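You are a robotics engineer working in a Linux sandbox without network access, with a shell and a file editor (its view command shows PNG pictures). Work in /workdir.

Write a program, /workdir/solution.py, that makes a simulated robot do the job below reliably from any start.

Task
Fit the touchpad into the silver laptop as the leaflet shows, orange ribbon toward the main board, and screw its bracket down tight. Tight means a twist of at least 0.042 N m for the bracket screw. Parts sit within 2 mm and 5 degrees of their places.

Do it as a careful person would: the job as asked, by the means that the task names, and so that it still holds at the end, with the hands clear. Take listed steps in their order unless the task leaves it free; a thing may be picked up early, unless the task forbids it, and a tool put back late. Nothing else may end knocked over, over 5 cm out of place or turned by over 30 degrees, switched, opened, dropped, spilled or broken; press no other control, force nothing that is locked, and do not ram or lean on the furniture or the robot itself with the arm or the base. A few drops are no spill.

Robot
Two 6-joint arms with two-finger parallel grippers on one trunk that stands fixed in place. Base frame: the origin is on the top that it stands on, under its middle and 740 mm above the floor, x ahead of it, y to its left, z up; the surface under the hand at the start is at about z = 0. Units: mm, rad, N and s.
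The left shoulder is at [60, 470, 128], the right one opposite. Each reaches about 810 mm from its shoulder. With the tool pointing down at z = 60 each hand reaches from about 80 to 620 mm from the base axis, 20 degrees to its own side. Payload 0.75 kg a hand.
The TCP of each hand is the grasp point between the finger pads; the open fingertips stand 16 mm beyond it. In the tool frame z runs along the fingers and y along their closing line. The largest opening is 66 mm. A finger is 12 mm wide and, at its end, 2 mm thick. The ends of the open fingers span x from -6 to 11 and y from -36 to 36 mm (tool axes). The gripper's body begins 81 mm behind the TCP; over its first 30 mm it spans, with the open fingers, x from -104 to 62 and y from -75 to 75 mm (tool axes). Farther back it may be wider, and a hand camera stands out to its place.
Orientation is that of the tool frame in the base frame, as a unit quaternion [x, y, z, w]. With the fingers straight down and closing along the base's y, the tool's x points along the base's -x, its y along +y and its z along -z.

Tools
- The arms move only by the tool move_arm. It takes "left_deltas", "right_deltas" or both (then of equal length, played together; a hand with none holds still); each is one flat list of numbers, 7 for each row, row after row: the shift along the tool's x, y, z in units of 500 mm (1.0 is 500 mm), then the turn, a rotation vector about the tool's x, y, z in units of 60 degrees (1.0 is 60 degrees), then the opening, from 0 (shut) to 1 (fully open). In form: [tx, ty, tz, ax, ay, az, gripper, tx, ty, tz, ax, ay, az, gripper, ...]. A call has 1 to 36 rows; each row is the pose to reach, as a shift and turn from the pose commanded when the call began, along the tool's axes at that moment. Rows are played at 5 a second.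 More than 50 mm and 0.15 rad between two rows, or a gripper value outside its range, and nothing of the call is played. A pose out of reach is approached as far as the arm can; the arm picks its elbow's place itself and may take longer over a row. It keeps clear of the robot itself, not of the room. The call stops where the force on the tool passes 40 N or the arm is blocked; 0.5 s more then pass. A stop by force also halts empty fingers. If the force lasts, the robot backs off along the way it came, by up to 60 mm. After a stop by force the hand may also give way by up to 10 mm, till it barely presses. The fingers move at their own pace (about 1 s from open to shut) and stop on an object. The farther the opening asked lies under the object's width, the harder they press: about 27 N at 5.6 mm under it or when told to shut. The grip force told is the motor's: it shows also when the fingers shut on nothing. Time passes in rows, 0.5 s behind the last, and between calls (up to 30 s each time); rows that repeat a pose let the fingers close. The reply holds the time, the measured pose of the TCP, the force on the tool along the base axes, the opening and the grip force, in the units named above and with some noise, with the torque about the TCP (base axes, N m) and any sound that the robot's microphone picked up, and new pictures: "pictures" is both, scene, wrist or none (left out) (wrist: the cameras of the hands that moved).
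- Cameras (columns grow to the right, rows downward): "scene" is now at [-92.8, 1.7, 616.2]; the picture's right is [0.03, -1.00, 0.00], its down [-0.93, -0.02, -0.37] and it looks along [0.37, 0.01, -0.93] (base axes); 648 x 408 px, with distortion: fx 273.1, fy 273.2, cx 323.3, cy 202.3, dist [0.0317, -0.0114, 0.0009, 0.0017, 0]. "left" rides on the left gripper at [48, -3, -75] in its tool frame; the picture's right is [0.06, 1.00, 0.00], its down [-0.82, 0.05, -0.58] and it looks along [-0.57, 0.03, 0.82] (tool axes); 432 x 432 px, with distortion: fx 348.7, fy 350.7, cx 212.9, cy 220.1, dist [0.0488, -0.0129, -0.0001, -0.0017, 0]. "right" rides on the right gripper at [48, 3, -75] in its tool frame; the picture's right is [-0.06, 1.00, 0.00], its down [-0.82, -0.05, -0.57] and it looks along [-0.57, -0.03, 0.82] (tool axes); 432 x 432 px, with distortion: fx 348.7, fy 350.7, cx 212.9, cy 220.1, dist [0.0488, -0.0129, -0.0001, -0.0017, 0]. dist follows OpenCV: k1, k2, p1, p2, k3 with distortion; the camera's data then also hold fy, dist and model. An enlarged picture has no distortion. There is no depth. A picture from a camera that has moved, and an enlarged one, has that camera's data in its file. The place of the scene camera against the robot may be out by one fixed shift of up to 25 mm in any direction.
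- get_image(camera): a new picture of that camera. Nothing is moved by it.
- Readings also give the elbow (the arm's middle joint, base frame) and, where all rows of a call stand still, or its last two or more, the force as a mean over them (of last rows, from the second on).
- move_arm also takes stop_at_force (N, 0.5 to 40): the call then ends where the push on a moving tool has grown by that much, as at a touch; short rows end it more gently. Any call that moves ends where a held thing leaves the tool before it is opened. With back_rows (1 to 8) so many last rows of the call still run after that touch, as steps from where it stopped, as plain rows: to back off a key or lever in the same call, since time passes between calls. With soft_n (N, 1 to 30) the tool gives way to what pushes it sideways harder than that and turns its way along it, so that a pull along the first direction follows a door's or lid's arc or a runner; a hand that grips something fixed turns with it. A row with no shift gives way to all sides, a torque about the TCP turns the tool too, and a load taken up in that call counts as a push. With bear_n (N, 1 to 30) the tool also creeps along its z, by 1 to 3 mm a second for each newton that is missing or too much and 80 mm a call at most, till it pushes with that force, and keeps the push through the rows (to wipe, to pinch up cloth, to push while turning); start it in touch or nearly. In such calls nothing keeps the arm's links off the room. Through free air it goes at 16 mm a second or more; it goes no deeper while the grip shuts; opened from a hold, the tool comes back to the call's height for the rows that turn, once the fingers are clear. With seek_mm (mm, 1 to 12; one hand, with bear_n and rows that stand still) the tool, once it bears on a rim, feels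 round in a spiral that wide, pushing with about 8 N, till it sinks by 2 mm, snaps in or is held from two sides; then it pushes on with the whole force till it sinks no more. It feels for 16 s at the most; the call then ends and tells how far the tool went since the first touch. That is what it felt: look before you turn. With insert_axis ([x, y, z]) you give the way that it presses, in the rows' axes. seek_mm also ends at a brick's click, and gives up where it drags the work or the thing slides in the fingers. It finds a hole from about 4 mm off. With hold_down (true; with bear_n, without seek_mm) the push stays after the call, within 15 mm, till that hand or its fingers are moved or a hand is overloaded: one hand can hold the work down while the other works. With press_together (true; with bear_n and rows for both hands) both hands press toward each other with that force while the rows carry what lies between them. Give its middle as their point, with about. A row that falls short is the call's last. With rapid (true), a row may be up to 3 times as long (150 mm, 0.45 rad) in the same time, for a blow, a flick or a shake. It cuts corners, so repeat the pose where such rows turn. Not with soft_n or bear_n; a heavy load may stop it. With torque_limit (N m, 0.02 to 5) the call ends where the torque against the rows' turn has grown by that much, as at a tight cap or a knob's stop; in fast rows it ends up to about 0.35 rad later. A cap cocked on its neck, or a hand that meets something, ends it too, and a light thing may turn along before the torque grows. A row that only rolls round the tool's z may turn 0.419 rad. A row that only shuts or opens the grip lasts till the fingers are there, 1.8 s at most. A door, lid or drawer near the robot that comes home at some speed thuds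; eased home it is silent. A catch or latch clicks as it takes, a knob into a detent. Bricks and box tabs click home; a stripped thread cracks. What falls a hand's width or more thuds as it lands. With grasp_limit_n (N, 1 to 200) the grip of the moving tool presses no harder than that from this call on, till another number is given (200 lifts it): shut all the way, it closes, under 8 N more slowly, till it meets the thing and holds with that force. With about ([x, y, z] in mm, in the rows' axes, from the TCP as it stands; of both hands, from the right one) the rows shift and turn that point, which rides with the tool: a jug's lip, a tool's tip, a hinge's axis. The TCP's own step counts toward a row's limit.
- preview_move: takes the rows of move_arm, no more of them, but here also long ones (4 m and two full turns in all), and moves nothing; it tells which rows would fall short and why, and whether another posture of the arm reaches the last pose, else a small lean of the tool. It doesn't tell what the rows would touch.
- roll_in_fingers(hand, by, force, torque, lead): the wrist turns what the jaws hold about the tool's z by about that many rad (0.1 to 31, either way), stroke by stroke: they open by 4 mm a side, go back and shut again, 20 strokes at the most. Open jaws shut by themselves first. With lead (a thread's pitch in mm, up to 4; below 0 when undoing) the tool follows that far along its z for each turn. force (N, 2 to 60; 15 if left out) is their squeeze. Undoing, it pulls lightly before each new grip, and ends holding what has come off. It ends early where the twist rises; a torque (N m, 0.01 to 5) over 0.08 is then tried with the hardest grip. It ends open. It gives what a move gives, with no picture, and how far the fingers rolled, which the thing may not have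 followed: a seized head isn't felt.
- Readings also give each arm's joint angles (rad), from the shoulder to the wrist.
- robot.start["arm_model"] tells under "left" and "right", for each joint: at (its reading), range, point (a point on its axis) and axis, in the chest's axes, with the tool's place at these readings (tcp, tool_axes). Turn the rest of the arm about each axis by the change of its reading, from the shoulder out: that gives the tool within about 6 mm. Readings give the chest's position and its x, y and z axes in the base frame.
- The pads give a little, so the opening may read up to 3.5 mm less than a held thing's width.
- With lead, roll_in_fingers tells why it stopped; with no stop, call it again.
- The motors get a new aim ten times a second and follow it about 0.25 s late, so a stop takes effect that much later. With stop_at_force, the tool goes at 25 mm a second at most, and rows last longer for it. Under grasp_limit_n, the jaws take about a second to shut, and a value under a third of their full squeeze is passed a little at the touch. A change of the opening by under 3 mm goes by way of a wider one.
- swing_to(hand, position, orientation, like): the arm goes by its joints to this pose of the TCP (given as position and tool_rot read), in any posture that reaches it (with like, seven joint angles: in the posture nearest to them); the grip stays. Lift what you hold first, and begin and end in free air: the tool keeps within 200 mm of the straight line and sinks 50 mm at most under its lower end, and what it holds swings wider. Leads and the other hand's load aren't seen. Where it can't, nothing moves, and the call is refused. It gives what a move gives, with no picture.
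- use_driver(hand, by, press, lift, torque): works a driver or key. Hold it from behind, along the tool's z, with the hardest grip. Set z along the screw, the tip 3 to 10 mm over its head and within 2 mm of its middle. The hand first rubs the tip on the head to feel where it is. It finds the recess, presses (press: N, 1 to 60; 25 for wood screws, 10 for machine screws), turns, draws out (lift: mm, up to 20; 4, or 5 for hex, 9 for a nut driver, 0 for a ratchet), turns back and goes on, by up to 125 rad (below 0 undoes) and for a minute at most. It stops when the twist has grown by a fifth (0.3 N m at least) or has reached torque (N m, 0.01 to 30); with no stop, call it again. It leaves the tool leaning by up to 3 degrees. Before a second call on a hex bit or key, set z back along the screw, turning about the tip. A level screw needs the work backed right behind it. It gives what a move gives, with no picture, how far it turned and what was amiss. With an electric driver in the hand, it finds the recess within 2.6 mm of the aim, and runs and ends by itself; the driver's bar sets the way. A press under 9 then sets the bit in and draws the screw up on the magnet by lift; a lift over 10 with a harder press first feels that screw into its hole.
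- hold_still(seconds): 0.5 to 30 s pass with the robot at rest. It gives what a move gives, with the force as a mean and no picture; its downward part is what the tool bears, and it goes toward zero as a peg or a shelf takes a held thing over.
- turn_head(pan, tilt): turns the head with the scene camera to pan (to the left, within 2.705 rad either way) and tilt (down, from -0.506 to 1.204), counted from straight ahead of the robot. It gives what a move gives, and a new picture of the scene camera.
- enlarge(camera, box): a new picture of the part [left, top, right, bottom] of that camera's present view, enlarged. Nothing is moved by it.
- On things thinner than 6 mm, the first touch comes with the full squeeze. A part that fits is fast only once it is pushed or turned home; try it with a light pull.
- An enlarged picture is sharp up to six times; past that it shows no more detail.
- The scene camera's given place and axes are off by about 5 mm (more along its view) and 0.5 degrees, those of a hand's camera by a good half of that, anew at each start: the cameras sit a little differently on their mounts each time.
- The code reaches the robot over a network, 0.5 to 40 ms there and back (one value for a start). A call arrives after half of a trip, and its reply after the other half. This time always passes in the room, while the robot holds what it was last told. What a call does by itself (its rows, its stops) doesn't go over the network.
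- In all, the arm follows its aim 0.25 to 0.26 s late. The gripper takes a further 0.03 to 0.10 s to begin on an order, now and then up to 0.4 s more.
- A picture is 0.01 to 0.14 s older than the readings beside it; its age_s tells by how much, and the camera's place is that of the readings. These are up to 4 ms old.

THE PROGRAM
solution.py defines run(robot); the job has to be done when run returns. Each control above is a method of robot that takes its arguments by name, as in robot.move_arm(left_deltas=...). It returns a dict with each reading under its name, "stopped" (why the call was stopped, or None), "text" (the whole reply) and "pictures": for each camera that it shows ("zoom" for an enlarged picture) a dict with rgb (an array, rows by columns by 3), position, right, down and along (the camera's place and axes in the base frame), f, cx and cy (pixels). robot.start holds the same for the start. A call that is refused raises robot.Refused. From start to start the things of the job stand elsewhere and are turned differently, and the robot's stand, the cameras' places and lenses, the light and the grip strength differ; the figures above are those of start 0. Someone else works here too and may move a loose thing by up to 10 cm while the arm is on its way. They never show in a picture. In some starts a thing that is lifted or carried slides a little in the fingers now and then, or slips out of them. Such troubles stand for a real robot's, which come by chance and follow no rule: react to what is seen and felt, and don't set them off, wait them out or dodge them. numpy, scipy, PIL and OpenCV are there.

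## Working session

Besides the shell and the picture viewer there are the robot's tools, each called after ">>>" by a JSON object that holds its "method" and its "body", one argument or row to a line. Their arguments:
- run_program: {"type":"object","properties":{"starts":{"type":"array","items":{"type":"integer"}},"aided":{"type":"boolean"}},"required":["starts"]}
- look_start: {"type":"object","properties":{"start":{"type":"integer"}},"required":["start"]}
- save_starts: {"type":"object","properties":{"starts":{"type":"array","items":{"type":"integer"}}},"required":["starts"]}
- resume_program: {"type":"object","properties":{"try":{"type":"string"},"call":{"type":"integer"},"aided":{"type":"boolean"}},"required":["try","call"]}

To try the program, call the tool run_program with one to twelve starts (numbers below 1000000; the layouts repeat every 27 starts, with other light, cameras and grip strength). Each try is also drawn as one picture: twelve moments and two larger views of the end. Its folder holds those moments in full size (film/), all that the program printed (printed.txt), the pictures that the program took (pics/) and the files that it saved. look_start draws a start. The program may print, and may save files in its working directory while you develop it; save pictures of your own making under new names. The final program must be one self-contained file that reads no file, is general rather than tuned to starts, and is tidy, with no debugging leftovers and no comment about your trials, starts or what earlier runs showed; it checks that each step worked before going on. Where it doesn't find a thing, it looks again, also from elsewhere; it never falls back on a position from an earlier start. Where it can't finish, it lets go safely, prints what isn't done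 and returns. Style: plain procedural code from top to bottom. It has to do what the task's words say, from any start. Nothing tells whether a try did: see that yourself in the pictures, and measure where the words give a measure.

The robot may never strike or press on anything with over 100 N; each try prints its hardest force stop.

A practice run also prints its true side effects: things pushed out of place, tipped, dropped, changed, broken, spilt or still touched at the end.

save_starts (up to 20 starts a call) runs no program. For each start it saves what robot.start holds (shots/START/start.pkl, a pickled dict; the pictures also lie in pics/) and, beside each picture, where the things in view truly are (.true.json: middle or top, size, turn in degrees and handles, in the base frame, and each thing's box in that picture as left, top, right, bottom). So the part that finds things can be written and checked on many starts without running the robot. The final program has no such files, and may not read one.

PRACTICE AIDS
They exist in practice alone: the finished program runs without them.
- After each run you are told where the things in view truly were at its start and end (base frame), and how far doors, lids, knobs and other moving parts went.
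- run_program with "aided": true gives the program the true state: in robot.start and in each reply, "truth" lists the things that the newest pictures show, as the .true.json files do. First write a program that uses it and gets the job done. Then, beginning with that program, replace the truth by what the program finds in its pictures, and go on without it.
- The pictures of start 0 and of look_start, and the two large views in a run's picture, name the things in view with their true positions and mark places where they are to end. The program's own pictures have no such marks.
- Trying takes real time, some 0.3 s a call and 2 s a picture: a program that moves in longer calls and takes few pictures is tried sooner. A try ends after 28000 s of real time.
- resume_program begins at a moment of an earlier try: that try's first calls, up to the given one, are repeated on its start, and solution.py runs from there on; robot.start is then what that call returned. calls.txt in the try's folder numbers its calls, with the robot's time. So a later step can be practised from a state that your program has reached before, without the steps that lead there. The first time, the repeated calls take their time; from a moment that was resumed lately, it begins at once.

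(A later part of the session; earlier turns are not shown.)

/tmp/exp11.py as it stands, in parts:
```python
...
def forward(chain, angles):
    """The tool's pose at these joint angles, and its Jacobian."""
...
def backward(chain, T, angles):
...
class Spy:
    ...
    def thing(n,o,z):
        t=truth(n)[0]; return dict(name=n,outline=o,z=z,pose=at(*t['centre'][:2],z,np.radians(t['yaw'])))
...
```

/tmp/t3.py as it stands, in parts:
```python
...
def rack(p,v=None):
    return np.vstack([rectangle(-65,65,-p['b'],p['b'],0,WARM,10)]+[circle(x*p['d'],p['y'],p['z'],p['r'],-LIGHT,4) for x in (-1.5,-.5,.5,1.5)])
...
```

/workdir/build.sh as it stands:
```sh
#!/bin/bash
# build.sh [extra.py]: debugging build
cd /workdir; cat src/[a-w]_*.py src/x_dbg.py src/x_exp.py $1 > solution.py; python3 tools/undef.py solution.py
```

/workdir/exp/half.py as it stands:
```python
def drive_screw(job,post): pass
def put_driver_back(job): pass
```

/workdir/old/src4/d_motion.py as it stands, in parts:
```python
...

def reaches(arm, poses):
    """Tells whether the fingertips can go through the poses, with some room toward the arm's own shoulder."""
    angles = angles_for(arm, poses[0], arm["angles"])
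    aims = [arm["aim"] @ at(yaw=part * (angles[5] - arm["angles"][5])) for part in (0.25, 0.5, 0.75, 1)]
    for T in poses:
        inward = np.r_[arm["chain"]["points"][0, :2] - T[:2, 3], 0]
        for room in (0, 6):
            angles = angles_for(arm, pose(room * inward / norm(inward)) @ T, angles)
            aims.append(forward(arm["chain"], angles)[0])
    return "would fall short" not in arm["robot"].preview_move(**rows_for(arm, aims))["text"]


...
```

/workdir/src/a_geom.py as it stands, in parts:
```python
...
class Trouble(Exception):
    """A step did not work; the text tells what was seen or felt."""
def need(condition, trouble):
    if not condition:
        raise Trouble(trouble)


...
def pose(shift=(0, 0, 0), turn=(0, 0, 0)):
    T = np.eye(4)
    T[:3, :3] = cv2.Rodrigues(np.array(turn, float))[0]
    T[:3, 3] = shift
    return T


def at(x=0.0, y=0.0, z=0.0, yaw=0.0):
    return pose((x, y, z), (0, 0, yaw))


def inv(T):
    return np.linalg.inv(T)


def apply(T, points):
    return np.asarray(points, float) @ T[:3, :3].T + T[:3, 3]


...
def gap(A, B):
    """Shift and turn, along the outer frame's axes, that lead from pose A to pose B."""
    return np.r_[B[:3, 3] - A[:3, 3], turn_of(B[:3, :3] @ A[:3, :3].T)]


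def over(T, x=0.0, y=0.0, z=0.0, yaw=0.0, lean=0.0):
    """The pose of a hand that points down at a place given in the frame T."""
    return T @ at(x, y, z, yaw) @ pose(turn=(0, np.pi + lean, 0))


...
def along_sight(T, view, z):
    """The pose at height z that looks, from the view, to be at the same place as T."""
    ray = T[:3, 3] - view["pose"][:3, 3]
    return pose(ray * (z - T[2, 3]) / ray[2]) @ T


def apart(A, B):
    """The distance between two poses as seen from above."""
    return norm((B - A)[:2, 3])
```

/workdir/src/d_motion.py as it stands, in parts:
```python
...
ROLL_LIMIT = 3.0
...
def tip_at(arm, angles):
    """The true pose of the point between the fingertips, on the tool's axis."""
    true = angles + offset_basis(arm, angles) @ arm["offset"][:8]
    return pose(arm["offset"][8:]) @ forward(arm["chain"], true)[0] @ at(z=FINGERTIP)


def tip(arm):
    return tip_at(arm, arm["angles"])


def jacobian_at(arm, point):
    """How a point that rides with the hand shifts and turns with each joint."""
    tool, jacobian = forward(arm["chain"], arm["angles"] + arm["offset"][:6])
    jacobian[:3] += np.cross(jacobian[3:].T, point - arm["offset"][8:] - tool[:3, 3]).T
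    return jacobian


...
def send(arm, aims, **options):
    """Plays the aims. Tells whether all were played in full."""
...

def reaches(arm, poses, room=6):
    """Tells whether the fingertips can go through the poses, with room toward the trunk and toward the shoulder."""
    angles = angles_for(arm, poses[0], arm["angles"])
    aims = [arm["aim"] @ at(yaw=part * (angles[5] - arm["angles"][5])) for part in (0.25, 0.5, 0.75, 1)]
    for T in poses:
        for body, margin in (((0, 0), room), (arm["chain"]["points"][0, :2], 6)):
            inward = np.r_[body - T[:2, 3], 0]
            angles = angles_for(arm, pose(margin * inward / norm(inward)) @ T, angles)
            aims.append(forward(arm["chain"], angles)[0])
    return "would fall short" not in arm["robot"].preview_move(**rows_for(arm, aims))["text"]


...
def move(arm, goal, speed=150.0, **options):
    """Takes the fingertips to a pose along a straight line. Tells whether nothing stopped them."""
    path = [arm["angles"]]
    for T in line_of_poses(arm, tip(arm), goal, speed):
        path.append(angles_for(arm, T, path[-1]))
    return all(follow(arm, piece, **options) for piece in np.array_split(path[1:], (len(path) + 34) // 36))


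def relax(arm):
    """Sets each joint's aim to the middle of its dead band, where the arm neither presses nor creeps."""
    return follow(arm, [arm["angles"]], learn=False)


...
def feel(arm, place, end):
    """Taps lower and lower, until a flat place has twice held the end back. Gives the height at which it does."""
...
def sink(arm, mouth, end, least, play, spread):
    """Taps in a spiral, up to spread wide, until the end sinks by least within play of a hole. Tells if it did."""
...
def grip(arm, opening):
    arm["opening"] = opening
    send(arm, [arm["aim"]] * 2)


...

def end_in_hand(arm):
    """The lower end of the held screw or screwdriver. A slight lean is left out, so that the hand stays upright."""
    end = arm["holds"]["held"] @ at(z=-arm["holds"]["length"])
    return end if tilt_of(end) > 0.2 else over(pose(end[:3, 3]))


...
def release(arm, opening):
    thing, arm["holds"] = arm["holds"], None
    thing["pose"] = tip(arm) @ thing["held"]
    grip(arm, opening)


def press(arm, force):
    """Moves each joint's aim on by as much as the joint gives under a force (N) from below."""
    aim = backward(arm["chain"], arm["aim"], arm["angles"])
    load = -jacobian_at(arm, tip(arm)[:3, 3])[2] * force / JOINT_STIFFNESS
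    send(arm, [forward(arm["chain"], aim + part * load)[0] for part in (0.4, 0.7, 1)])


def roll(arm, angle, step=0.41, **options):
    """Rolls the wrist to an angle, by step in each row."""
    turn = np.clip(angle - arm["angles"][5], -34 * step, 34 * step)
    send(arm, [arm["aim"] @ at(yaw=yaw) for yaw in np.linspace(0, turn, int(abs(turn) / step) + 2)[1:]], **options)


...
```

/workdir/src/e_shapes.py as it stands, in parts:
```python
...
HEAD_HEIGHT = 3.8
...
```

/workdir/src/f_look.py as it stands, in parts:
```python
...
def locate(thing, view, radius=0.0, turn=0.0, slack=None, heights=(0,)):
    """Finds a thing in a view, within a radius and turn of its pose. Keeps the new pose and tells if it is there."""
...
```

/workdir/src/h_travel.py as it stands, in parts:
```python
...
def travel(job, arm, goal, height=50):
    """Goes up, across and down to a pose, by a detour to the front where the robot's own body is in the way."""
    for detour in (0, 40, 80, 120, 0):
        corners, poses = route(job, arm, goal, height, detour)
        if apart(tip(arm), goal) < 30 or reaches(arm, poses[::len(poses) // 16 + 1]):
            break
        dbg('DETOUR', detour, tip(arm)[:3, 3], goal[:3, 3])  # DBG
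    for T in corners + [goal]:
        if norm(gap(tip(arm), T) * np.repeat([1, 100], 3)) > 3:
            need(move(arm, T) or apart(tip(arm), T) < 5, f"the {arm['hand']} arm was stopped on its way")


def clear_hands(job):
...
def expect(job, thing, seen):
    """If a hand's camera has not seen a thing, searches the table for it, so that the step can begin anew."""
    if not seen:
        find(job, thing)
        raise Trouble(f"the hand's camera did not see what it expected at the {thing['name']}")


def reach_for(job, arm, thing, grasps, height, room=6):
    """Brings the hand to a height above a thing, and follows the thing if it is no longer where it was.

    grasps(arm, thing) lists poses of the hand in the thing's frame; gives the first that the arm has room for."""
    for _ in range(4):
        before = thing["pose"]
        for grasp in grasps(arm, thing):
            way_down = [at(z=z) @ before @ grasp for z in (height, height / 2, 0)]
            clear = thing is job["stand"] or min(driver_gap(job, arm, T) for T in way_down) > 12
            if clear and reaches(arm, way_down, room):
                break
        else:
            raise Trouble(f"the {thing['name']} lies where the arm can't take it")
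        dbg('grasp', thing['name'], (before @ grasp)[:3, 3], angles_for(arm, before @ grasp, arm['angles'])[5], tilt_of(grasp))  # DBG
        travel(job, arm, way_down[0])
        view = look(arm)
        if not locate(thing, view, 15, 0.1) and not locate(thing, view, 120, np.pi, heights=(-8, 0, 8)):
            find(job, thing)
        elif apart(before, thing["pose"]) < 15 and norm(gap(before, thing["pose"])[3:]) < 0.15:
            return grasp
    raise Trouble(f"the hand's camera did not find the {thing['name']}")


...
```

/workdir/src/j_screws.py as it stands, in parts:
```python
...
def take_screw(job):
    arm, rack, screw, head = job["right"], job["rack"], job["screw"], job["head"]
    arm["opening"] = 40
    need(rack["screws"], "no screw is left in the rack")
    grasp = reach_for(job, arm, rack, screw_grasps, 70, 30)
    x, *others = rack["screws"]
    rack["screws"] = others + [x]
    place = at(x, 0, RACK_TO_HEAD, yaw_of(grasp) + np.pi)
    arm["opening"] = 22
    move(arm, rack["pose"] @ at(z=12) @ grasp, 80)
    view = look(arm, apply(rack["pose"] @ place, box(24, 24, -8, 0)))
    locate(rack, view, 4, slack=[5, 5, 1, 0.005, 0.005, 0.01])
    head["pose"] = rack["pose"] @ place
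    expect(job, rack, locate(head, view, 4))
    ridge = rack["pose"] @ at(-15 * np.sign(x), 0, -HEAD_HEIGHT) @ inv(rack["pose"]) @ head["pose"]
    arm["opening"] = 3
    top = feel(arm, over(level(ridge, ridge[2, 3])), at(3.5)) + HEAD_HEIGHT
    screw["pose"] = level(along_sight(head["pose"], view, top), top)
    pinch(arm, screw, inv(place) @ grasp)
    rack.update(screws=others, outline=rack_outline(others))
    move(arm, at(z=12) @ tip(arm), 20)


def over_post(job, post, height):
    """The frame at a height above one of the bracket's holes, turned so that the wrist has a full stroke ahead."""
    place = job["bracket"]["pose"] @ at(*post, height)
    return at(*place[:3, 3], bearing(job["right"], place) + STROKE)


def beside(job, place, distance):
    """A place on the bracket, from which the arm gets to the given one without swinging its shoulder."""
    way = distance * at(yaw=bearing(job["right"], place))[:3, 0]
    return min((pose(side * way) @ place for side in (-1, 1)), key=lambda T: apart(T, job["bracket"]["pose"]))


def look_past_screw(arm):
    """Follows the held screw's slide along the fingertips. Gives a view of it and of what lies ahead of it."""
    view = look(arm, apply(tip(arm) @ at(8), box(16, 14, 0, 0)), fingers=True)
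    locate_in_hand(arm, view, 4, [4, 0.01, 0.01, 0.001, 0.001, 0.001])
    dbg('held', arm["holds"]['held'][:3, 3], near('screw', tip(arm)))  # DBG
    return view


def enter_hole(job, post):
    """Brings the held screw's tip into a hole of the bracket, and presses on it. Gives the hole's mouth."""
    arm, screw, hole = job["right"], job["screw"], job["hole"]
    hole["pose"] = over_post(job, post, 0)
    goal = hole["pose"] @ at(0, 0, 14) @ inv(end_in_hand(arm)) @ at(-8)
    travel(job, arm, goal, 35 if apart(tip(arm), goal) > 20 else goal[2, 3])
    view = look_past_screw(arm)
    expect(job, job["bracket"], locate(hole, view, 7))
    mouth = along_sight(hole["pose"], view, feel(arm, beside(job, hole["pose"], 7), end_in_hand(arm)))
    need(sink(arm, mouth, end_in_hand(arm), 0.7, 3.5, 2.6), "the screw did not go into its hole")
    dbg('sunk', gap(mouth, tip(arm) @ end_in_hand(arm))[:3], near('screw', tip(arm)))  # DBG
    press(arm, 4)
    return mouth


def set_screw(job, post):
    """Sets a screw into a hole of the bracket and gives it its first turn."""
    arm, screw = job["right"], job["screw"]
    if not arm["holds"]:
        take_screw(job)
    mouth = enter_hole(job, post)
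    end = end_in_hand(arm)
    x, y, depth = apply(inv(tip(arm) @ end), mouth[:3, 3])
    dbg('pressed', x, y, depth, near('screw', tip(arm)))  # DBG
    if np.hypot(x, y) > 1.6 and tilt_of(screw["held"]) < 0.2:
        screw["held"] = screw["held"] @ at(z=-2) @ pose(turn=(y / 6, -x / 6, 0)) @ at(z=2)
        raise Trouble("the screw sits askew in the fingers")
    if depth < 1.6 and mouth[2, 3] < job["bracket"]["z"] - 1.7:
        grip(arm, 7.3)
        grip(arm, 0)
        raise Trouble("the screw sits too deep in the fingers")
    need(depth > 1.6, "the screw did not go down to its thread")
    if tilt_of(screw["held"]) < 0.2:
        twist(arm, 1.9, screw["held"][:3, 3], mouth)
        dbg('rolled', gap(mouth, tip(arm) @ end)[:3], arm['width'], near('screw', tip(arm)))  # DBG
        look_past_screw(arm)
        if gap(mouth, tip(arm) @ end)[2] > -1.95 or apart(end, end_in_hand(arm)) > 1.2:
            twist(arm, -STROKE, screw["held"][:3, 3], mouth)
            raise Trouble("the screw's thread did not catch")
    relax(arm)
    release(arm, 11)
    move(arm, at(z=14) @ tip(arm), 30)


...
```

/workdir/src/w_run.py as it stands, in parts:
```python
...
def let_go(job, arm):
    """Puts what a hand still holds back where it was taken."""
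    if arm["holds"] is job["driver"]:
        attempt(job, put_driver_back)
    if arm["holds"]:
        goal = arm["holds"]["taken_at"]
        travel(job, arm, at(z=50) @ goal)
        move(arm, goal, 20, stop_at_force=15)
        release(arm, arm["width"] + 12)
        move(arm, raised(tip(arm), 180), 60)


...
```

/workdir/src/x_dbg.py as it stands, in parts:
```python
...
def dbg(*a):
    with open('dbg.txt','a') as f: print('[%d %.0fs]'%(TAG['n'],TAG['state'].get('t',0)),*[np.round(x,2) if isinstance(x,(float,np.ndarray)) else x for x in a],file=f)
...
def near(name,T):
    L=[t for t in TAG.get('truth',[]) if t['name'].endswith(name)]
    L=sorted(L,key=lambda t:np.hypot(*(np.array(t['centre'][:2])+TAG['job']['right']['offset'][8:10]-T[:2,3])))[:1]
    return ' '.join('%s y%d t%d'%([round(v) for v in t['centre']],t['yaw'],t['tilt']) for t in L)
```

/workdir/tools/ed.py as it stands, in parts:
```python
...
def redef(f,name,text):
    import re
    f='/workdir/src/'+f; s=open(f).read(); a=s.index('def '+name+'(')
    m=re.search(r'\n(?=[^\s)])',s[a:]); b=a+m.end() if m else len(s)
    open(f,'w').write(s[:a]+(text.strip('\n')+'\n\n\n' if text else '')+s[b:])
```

```bash
cd /workdir; cp -r src old/src5; python3 - <<'E'
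from tools.ed import *
redef('j_screws.py','enter_hole','''
def enter_hole(job, post):
    """Brings the held screw's tip into a hole of the bracket, and presses it down onto the post's thread."""
    arm, hole = job["right"], job["hole"]
    hole["pose"] = over_post(job, post, 0)
    goal = hole["pose"] @ at(0, 0, 14) @ inv(end_in_hand(arm)) @ at(-8)
    travel(job, arm, goal, 35 if apart(tip(arm), goal) > 20 else goal[2, 3])
    view = look_past_screw(arm)
    expect(job, job["bracket"], locate(hole, view, 7))
    end = end_in_hand(arm)
    mouth = along_sight(hole["pose"], view, feel(arm, beside(job, hole["pose"], 7), end))
    sunk = sink(arm, mouth, end, 0.7, 6, 2.6)
    dbg('sunk', gap(mouth, tip(arm) @ end)[:3], near('screw', tip(arm)))  # DBG
    press(arm, 4)
    dbg('pressed', gap(mouth, tip(arm) @ end)[:3], mouth[2, 3] - job["bracket"]["z"], near('screw', tip(arm)))  # DBG
    if not sunk or gap(mouth, tip(arm) @ end)[2] > -1.5:
        roll(arm, -ROLL_LIMIT)
        if mouth[2, 3] < job["bracket"]["z"] - 1.7:
            grip(arm, 7.3)  # The screw sits so deep in the fingers that they land first: let it drop a little.
            grip(arm, 0)
        raise Trouble("the screw did not go into its hole")
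''')
redef('j_screws.py','set_screw','''
def set_screw(job, post):
    """Sets a screw into a hole of the bracket and gives it its first turn."""
    arm = job["right"]
    if not arm["holds"]:
        take_screw(job)
    enter_hole(job, post)
    look_past_screw(arm)
    T0 = tip(arm) @ end_in_hand(arm)  # DBG
    twist(arm, 1.9, job["screw"]["held"][:3, 3])
    dbg('rolled', gap(T0, tip(arm) @ end_in_hand(arm))[:3], arm['width'], near('screw', tip(arm)))  # DBG
    relax(arm)
    release(arm, 11)
    move(arm, at(z=14) @ tip(arm), 30)
''')
sub('j_screws.py','''    grasp = reach_for(job, arm, rack, screw_grasps, 70, 30)
    x, *others = rack["screws"]
''','''    x, *others = rack["screws"]
    aside = -15 * np.sign(x)
    grasp = reach_for(job, arm, rack, screw_grasps, 70, aside)
''','at(-15 * np.sign(x), 0, -HEAD_HEIGHT)','at(aside, 0, -HEAD_HEIGHT)')
redef('d_motion.py','twist','''
def twist(arm, angle, point):
    """Rolls the wrist to an angle, and bends it so that a point beside its axis stays where it is."""
    aim, angles, aims = backward(arm["chain"], arm["aim"], arm["angles"]), arm["angles"].copy(), []
    place = apply(tip(arm), point)
    wrist = jacobian_at(arm, place)[:2, 3:5]
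    for angles[5] in np.linspace(angles[5], angle, 37)[1:]:
        step = np.linalg.solve(wrist, (place - apply(tip_at(arm, angles), point))[:2])
        angles[3:5] += step
        aim[3:] = angles[3:] + arm["lag"][3:, 0] + arm["lag"][3:, 1] * np.clip(np.r_[step, 1] / 0.0005, -1, 1)
        aims.append(forward(arm["chain"], aim)[0])
    send(arm, aims)
''')
redef('d_motion.py','end_in_hand','''
def end_in_hand(arm):
    """The lower end of the held screw or screwdriver. Its lean is left out, so that the hand stays upright."""
    return over(pose(apply(arm["holds"]["held"], (0, 0, -arm["holds"]["length"]))))
''')
sub('d_motion.py','def reaches(arm, poses, room=6):','def reaches(arm, poses):','''        for body, margin in (((0, 0), room), (arm["chain"]["points"][0, :2], 6)):
            inward = np.r_[body - T[:2, 3], 0]
''','''        for body, margin in (((0, 0), 12), (arm["chain"]["points"][0, :2], 6)):
            inward = np.r_[body + arm["offset"][8:10] - T[:2, 3], 0]
''')
sub('h_travel.py','height, room=6):','height, aside=0):','''gives the first that the arm has room for."""''','''gives the first that the arm has room for,
    there and also aside along the thing."""''','if clear and reaches(arm, way_down, room):','if clear and reaches(arm, way_down + [at(z=z) @ before @ at(aside) @ grasp for z in (20, 0)]):',
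'''            need(move(arm, T) or apart(tip(arm), T) < 5, f"the {arm['hand']} arm was stopped on its way")
''','''            move(arm, T)
            need(not arm["reply"]["stopped"] and apart(tip(arm), T) < 20, f"the {arm['hand']} arm was stopped")
''')
E
./build.sh; tail -5 src/d_motion.py; grep -h "STOP" runs/057*/dbg.txt runs/061*/dbg.txt | sed 's/^\[[0-9]* [0-9]*s\]//; s/[0-9.]\+//g' | cut -c1-150 | sort | uniq -c | sort -rn | head -20; grep -B12 -A3 "STOP" runs/057_start16/dbg.txt | cut -c1-230
```

```text
        aim[3:] = angles[3:] + arm["lag"][3:, 0] + arm["lag"][3:, 1] * np.clip(np.r_[step, 1] / 0.0005, -1, 1)
        aims.append(forward(arm["chain"], aim)[0])
    send(arm, aims)


     20  STOP ["right hand out of reach, approached as far as the arm can: row  (row : the arm would meet the robot's body; short by  mm and  rad)", 'stops so
     14  STOP ['stopped in row  (right hand): the torque grew by the amount asked; the commanded pose is now the measured one'] [ -  ] [- - -]
      9  STOP ['stops so far: , the hardest at  N', 'stopped in row  (right hand): the torque grew by the amount asked; the commanded pose is now the measured
      6  STOP ['stops so far: , the hardest at  N', 'stopped in row  (right hand): the force on the tool passed its limit at  N (the readings are from after t
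      6  STOP ["right hand out of reach, approached as far as the arm can: row  (row : the arm would meet the robot's body; short by  mm and  rad)"] [    -   
      4  STOP ['stopped in row  (right hand): the torque grew by the amount asked; the commanded pose is now the measured one'] [    ] [- - -]
      3  STOP ['stopped in row  (right hand): the torque grew by the amount asked; the commanded pose is now the measured one'] [ -   ] [- - -]
      3  STOP ['stopped in row  (right hand): the torque grew by the amount asked; the commanded pose is now the measured one'] [    ] [    ]
      2  STOP ['stopped in row  (right hand): the torque grew by the amount asked; the commanded pose is now the measured one'] [ -  ] [  ]
      2  STOP ['stopped in row  (right hand): the torque grew by the amount asked; the commanded pose is now the measured one'] [ -  ] [  - -]
      2  STOP ['stopped in row  (right hand): the torque grew by the amount asked; the commanded pose is now the measured one'] [    ] [  -  ]
      2  STOP ['stopped in row  (right hand): the torque grew by the amount asked; the commanded pose is now the measured one'] [     ] [    ]
      2  STOP ['stopped in row  (left hand): the held thing left the tool; the commanded pose is now the measured one'] [    ] [  - -]
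      1  STOP ['stopped in row  (right hand): the torque grew by the amount asked; the commanded pose is now the measured one'] [ -  ] [- - - ]
      1  STOP ['stopped in row  (right hand): the torque grew by the amount asked; the commanded pose is now the measured one'] [ -  ] [- -  -]
      1  STOP ['stopped in row  (right hand): the torque grew by the amount asked; the commanded pose is now the measured one'] [ -  ] [- -   ]
      1  STOP ['stopped in row  (right hand): the torque grew by the amount asked; the commanded pose is now the measured one'] [ -  ] [-  -  -]
      1  STOP ['stopped in row  (right hand): the torque grew by the amount asked; the commanded pose is now the measured one'] [ -  ] [  -  ]
      1  STOP ['stopped in row  (right hand): the torque grew by the amount asked; the commanded pose is now the measured one'] [ -  ] [   -  -]
      1  STOP ['stopped in row  (right hand): the torque grew by the amount asked; the commanded pose is now the measured one'] [ -    ] [- - -]
[143 128s] tap 2.02 [ 0.1  -0.31 -0.43] 11.5 0.15
[144 130s] tap 2.03 [ 0.04  0.45 -0.39] 11.9 0.15
[145 133s] tap -1.5 [ 0.3  -1.21  1.9 ] 2.7 0.15
[158 143s] pinch 5.8 [ 0.1   1.32 -0.24] [167, -195, 14] y-91 t26
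[160 146s] tap -1.5 [ 0.24 -0.16  1.13] 2.9 0.23
[168 153s] pinch 5.8 [0.02 0.23 0.15] [168, -195, 14] y-88 t16
[175 165s] locate screw 1.0 0.37 [-0.23 -0.49  0.   -0.   -0.    0.  ] @ [117.39  96.27  35.84]
[175 165s] held [ 2.    0.   -3.59] [121, 81, 32] y87 t16
[175 165s] locate hole 0.77 1.0 [-1.14 -1.42 -0.    0.   -0.    0.  ] @ [120.43 102.53  14.6 ]
[176 167s] tap -4 [-0.28 -0.34  4.36] -0.1 0.75
[177 170s] tap 1.0 [-0.1   0.96  0.43] 1.4 0.29
[178 172s] tap 1.17 [-0.09  0.45  0.44] 2.7 0.24
[179 174s] STOP ['stops so far: 1, the hardest at 40 N', 'stopped in row 9 (right hand): the force on the tool passed its limit at 40 N (the readings are from after the stop); the commanded pose is now the measured one'] [119.94 1
[179 174s] tap 1.9 [ 0.37 -0.12 -2.56] 4.3 0.29
[179 174s] sunk [ 0.37 -0.12 -2.56] [125, 86, 17] y91 t0
[180 182s] rolled [-0.59 -0.64 -3.06] 5.8 [125, 87, 17] y-174 t0
--
[371 495s] STROKE 3.85 [0.14 0.37] 0.88 [-0.5 -1.4 10.3] 0.48 2.79 False 0.0 12.2 [125, 87, 15] y56 t0
[376 501s] locate screwdriver 1.0 1.0 [-0.   -0.    0.   -0.   -0.02  0.  ] @ [119.92 100.39 159.57]
[376 501s] bit [-0.85  0.69 43.49] [  0.47  -0.52 -92.49]
[376 501s] locate screw's head 0.79 1.0 [ 0.15  0.51  0.    0.   -0.    0.  ] @ [120.68 102.13  20.37]
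[377 504s] tap 1.6 [ 0.16  0.36 -0.87] 1.2 0.12
[378 505s] pressed [ 0.07  0.17 -1.06] [-2.1 -9.3  8.9] 0.09
[379 508s] STROKE 3.41 [ 0.03 -0.07] 1.79 [-0.6 -6.9 10.3] 0.38 2.79 False 0.05 12.2 [125, 87, 14] y103 t0
[384 514s] locate screwdriver 1.0 1.0 [-0.   -0.    0.    0.02  0.01  0.  ] @ [119.25 100.97 158.98]
[384 514s] bit [-0.81  0.65 43.49] [  0.47  -0.52 -92.49]
[384 514s] locate screw's head 0.79 1.0 [ 0.08  0.06  0.01  0.   -0.   -0.  ] @ [120.69 102.05  19.93]
[385 517s] tap 1.6 [ 0.06  0.37 -1.16] -0.4 0.28
[386 518s] pressed [ 0.03  0.15 -2.32] [ -1.8 -10.5   7.6] 0.32
[387 519s] STOP ['stops so far: 1, the hardest at 40 N', 'stopped in row 3 (right hand): the torque grew by the amount asked; the commanded pose is now the measured one'] [121.39 103.34  60.82] [-1.3 -6.4 -1.1]
[387 519s] STROKE 3.05 [0.03 0.35] 0.82 [-1.3 -6.4 -1.1] 0.32 -2.05 True -0.01 12.2 [125, 87, 14] y67 t0
[392 523s] locate screwdriver 1.0 1.0 [-0.   -0.    0.   -0.01  0.    0.  ] @ [118.81 100.36 155.22]
[392 523s] bit [-0.83  0.66 43.49] [  0.47  -0.52 -92.49]
[392 523s] locate screw's head 0.76 1.0 [ 0.26  0.04  0.01  0.   -0.   -0.  ] @ [120.9  101.98  19.57]
[393 525s] tap -4 [ 1.35 -1.23  0.39] -2.3 0.24
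[394 528s] tap -4 [-0.29  0.17  3.63] -1.1 0.96
[395 530s] tap 1.0 [-0.36  0.74  0.03] -0.2 0.56
[396 532s] tap 1.57 [-0.63  0.07 -0.05] -0.1 0.53
[397 535s] tap 1.6 [-0.17 -0.06 -0.49] 0.1 0.49
[398 536s] pressed [-0.09  0.15 -0.87] [-1.5 -8.3  8.7] 0.31
[399 540s] STOP ['stops so far: 1, the hardest at 40 N', 'stopped in row 11 (right hand): the torque grew by the amount asked; the commanded pose is now the measured one'] [121.5  103.04  61.04] [ 0.2 -3.3 -1.2]
[399 540s] STROKE 3.01 [-0.08  0.27] 1.03 [ 0.2 -3.3 -1.2] 0.05 -1.85 True -0.03 12.2 [125, 87, 14] y61 t0
[401 542s] STEP tighten screw 2 833
[408 548s] locate screwdriver 1.0 1.0 [-0.    0.    0.    0.02  0.05 -0.  ] @ [136.37 -39.47 180.18]
--
[460 642s] bit [-0.83  0.76 43.49] [  0.48  -0.69 -92.49]
[460 642s] locate screw's head 0.81 0.66 [ 0.68 -0.45  0.    0.    0.   -0.  ] @ [151.29 -12.88  19.98]
[461 645s] tap 1.6 [-1.08  0.18 -0.83] 8.4 0.27
[462 646s] pressed [-1.16 -0.01 -1.07] [ 0.1  1.  16.5] 0.2
[463 651s] STROKE 3.46 [-1.04 -0.32] 1.88 [ 0.3  2.3 16.8] 0.28 2.79 False 0.05 12.2 [153, -29, 14] y98 t0
[468 657s] locate screwdriver 1.0 1.0 [-0.   -0.    0.    0.    0.01  0.  ] @ [148.64 -12.96 167.88]
[468 657s] bit [-0.84  0.75 43.49] [  0.48  -0.69 -92.49]
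[468 657s] locate screw's head 0.83 0.66 [-0.35  0.81 -0.   -0.   -0.    0.  ] @ [150.86 -12.2   19.53]
[469 659s] tap 1.6 [-0.85  0.23 -0.39] 8.5 0.04
[470 662s] tap 1.6 [-0.48  0.07 -0.24] 6.4 0.19
[471 664s] tap 1.6 [ 0.02 -0.44 -0.56] 6.1 0.21
[472 665s] pressed [-0.49 -0.49 -0.94] [-0.9 -2.5 17.3] 0.25
[473 666s] STOP ['stops so far: 1, the hardest at 40 N', 'stopped in row 3 (right hand): the torque grew by the amount asked; the commanded pose is now the measured one'] [150.73 -11.79  60.23] [0.6 2.3 0.7]
[473 666s] STROKE 3.05 [-0.51 -0.58] 0.66 [0.6 2.3 0.7] 0.35 -2.03 True -0.01 12.2 [153, -29, 14] y59 t0
[478 670s] locate screwdriver 1.0 0.98 [-0.   -0.    0.   -0.01  0.01 -0.  ] @ [149.21 -11.56 167.08]
[478 670s] bit [-0.88  0.74 43.49] [  0.48  -0.69 -92.49]
[478 670s] locate screw's head 0.82 0.98 [-0.91 -0.69  0.01  0.   -0.   -0.  ] @ [149.89 -13.    19.13]
[479 672s] tap -4 [ 0.92 -0.56  3.19] 2.0 0.44
[480 675s] tap -4 [ 0.06 -0.32  4.47] 2.6 0.3
[481 677s] tap 1.0 [-0.05 -0.11 -0.05] 8.3 0.18
[482 680s] tap 1.65 [-0.69  0.93 -0.05] 9.2 0.08
[483 682s] tap 1.6 [ 0.09  0.17 -0.88] 4.4 0.31
[484 683s] pressed [ 0.21  0.16 -1.08] [ 1.6  1.7 18. ] 0.27
[485 687s] STOP ['stops so far: 1, the hardest at 40 N', 'stopped in row 11 (right hand): the torque grew by the amount asked; the commanded pose is now the measured one'] [150.94 -11.82  60.22] [-0.6 -3.3 -1.7]
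[485 687s] STROKE 3.0 [0.43 0.13] 0.65 [-0.6 -3.3 -1.7] 0.43 -1.86 True 0.02 12.2 [153, -29, 14] y56 t0
[487 690s] STEP tighten screw 3 1058
[492 694s] locate screwdriver 1.0 1.0 [-0.   -0.   -0.   -0.    0.01  0.  ] @ [136.81 -38.68 181.99]
--
[538 776s] STROKE 4.24 [-0.    0.24] 1.31 [ 0.9  4.8 14.2] 0.87 2.79 False 0.0 12.2 [153, 87, 15] y53 t0
[543 782s] locate screwdriver 1.0 1.0 [-0.   -0.    0.    0.01 -0.01  0.  ] @ [146.14 103.7  163.95]
[543 782s] bit [-0.77  0.9  43.49] [  0.46  -0.78 -92.49]
[543 782s] locate screw's head 0.8 1.0 [ 0.11  0.05  0.   -0.   -0.   -0.  ] @ [148.74 102.59  20.63]
[544 784s] tap 1.6 [ 0.09  0.14 -0.75] 1.0 0.31
[545 785s] pressed [ 0.2   0.56 -1.05] [ -2.3 -11.6   8.4] 0.4
[546 789s] STROKE 3.79 [0.2  0.19] 2.44 [-0.4  6.9 15.9] 0.73 2.79 False 0.05 12.2 [153, 87, 14] y99 t0
[551 795s] locate screwdriver 1.0 1.0 [-0.   -0.    0.    0.01 -0.01  0.  ] @ [145.55 102.9  164.92]
[551 795s] bit [-0.73  0.92 43.49] [  0.46  -0.78 -92.49]
[551 795s] locate screw's head 0.81 1.0 [-0.22  0.32  0.01 -0.   -0.   -0.  ] @ [148.46 102.78  20.19]
[552 798s] tap 1.6 [-0.22  0.17 -0.72] -0.1 0.33
[553 799s] pressed [ 0.25  0.23 -2.41] [ -2.6 -11.4   8.2] 0.51
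[554 801s] STOP ['stops so far: 1, the hardest at 40 N', 'stopped in row 6 (right hand): the torque grew by the amount asked; the commanded pose is now the measured one'] [150.08 102.89  61.91] [ -2.9 -11.8  -2.7]
[554 801s] STROKE 3.35 [ 0.64 -0.2 ] 2.03 [ -2.9 -11.8  -2.7] 0.8 -0.71 True 0.01 12.2 [153, 87, 14] y-12 t0
[559 806s] locate screwdriver 1.0 1.0 [-0.   -0.    0.   -0.01 -0.01  0.  ] @ [145.16 102.71 163.73]
[559 806s] bit [-0.73  0.95 43.49] [  0.46  -0.78 -92.49]
[559 806s] locate screw's head 0.82 1.0 [ 0.33 -0.04  0.    0.   -0.   -0.  ] @ [148.72 102.61  19.74]
[560 808s] tap -4 [-1.61 -0.25  4.9 ] -0.7 0.57
[561 811s] tap -4 [0.29 0.29 4.17] -1.9 0.79
[562 813s] tap 1.0 [0.6  0.59 1.84] 1.4 0.51
[563 815s] tap -0.24 [ 0.02 -0.24  1.73] -0.8 0.44
[564 818s] tap -4 [ 0.45 -0.14  4.52] -2.4 0.74
[565 820s] tap 1.0 [ 0.19  0.67 -0.3 ] -0.4 0.41
[566 822s] tap 1.9 [-0.04  0.57 -0.2 ] -0.3 0.45
[567 825s] tap 1.6 [ 0.06  0.45 -0.68] -1.6 0.42
[568 826s] pressed [ 0.18  0.45 -0.79] [ -1.9 -11.3   9.3] 0.53
[569 827s] STOP ['stops so far: 1, the hardest at 40 N', 'stopped in row 3 (right hand): the torque grew by the amount asked; the commanded pose is now the measured one'] [149.05 104.37  60.86] [-1.4 -5.1 -1. ]
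[569 827s] STROKE 3.22 [0.36 0.35] 1.05 [-1.4 -5.1 -1. ] 0.69 -2.07 True 0.01 12.2 [153, 87, 14] y-27 t0
[574 831s] locate screwdriver 1.0 1.0 [ 0.   -0.    0.    0.03  0.01  0.  ] @ [145.56 101.81 164.94]
[574 831s] bit [-0.69  0.89 43.49] [  0.46  -0.78 -92.49]
[574 831s] locate screw's head 0.81 0.98 [-0.03  0.03  0.01  0.   -0.   -0.  ] @ [148.67 102.58  19.55]
[575 833s] tap -4 [-1.12 -0.71  4.47] -2.0 0.5
[576 836s] tap 1.0 [ 1.07 -1.03  0.08] -1.8 0.4
[577 838s] tap 1.52 [0.55 0.12 0.07] -0.5 0.27
[578 840s] tap 1.6 [-0.19  0.18 -0.8 ] -2.3 0.26
[579 842s] pressed [-0.11  0.2  -0.9 ] [ -3.2 -10.8   8.2] 0.37
[580 845s] STOP ['stops so far: 1, the hardest at 40 N', 'stopped in row 11 (right hand): the torque grew by the amount asked; the commanded pose is now the measured one'] [149.08 104.26  60.83] [-1.2 -3.4 -0.8]
[580 845s] STROKE 3.29 [0.02 0.49] 1.01 [-1.2 -3.4 -0.8] 0.33 -1.89 True -0.02 12.2 [153, 87, 14] y-30 t0
[582 848s] STEP tighten screw 4 1307
[588 853s] locate screwdriver 1.0 0.88 [-0.   -0.   -0.   -0.03  0.03  0.  ] @ [136.99 -38.54 182.25]
--
[640 950s] locate screw's head 0.81 0.61 [ 0.67 -0.15  0.    0.   -0.    0.  ] @ [123.11 -12.55  19.82]
[641 953s] tap 1.6 [-0.74 -0.34 -0.51] 4.4 0.01
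[642 954s] pressed [-1.08 -0.07 -0.89] [-0.3 -3.  14. ] 0.03
[643 960s] STROKE 3.27 [-1.12 -0.29] 1.92 [-1.1 -3.  13.7] 0.22 2.79 False -0.01 12.5 [125, -28, 14] y101 t0
[648 966s] locate screwdriver 1.0 1.0 [-0.   -0.    0.    0.01 -0.01 -0.  ] @ [119.93 -13.19 166.94]
[648 966s] bit [-0.77  1.15 43.49] [  0.54  -0.89 -92.49]
[648 966s] locate screw's head 0.83 0.6 [-0.44  0.7   0.   -0.   -0.    0.  ] @ [122.61 -11.98  19.37]
[651 967s] locate screwdriver 1.0 1.0 [-0.   -0.    0.   -0.01 -0.   -0.  ] @ [117.55 -17.03 166.14]
[651 967s] bit [-0.78  1.17 43.49] [  0.54  -0.89 -92.49]
[651 967s] locate screw's head 0.83 0.96 [-0.93 -0.09  0.01  0.   -0.   -0.  ] @ [122.12 -12.78  19.38]
[652 970s] tap 1.6 [-0.08  0.06 -1.37] 4.6 0.19
[653 971s] pressed [ 0.01  0.09 -2.43] [ 0.2  1.7 16.2] 0.19
[654 972s] STOP ['stops so far: 1, the hardest at 40 N', 'stopped in row 3 (right hand): the torque grew by the amount asked; the commanded pose is now the measured one'] [122.29 -11.12  60.21] [0.  1.8 0.8]
[654 972s] STROKE 3.05 [0.1  0.47] 0.62 [0.  1.8 0.8] 0.37 -2.05 True 0.0 12.5 [125, -28, 14] y64 t0
[659 976s] locate screwdriver 1.0 1.0 [-0. -0.  0.  0.  0. -0.] @ [118.98 -12.11 165.34]
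[659 976s] bit [-0.78  1.16 43.49] [  0.54  -0.89 -92.49]
[659 976s] locate screw's head 0.81 1.0 [ 0.15 -0.14  0.01  0.   -0.   -0.  ] @ [122.24 -12.97  19.16]
[660 978s] tap -4 [ 0.52 -0.59  2.53] 2.2 0.35
[661 981s] tap -4 [-0.58 -0.25  4.71] 2.4 0.28
[662 983s] tap 1.0 [ 0.29  0.2  -0.08] 7.1 0.24
[663 985s] tap 1.68 [-0.14  0.24  0.02] 9.7 0.49
[664 988s] tap 1.6 [-0.18  0.86 -0.7 ] 7.5 0.34
[665 989s] pressed [-0.17  0.68 -0.9 ] [ 0.9  3.  17.5] 0.15
[666 993s] STOP ['stops so far: 1, the hardest at 40 N', 'stopped in row 11 (right hand): the torque grew by the amount asked; the commanded pose is now the measured one'] [122.48 -11.28  60.29] [ 0.5 -2.5 -1.3]
[666 993s] STROKE 3.07 [-0.29  0.33] 0.7 [ 0.5 -2.5 -1.3] 0.17 -1.87 True 0.0 12.2 [125, -28, 14] y60 t0
[668 995s] STEP put the screwdriver back 1546
[674 1003s] locate screwdriver's stand 0.53 0.93 [ 0.07  0.82  0.41 -0.18 -0.01  0.  ] @ [ 301.07 -186.65    4.88]
```

```bash
cd /workdir; python3 - <<'E'
from tools.ed import *
sub('j_screws.py','''    if not sunk or gap(mouth, tip(arm) @ end)[2] > -1.5:
        roll(arm, -ROLL_LIMIT)
        if mouth[2, 3] < job["bracket"]["z"] - 1.7:
            grip(arm, 7.3)  # The screw sits so deep in the fingers that they land first: let it drop a little.
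            grip(arm, 0)
        raise Trouble("the screw did not go into its hole")
''','''    down = gap(mouth, tip(arm) @ end)[2] < -1.5
    if not down and mouth[2, 3] < job["bracket"]["z"] - 1.7:
        grip(arm, 7.3)  # The screw sits so deep in the fingers that they land first: let it drop a little.
        grip(arm, 0)
    need(down, "the screw did not go down to its thread")
''','    sunk = sink(arm, mouth, end, 0.7, 6, 2.6)\n','    need(sink(arm, mouth, end, 0.7, 6, 2.6), "the screw did not go into its hole")\n',
'''    if not arm["holds"]:
        take_screw(job)
    enter_hole''','''    if arm["holds"]:
        roll(arm, arm["angles"][5] - 0.2)  # Frees the screw if its thread has already caught.
    else:
        take_screw(job)
    enter_hole''')
E
./build.sh exp/half.py
```

```text
(no output)
```

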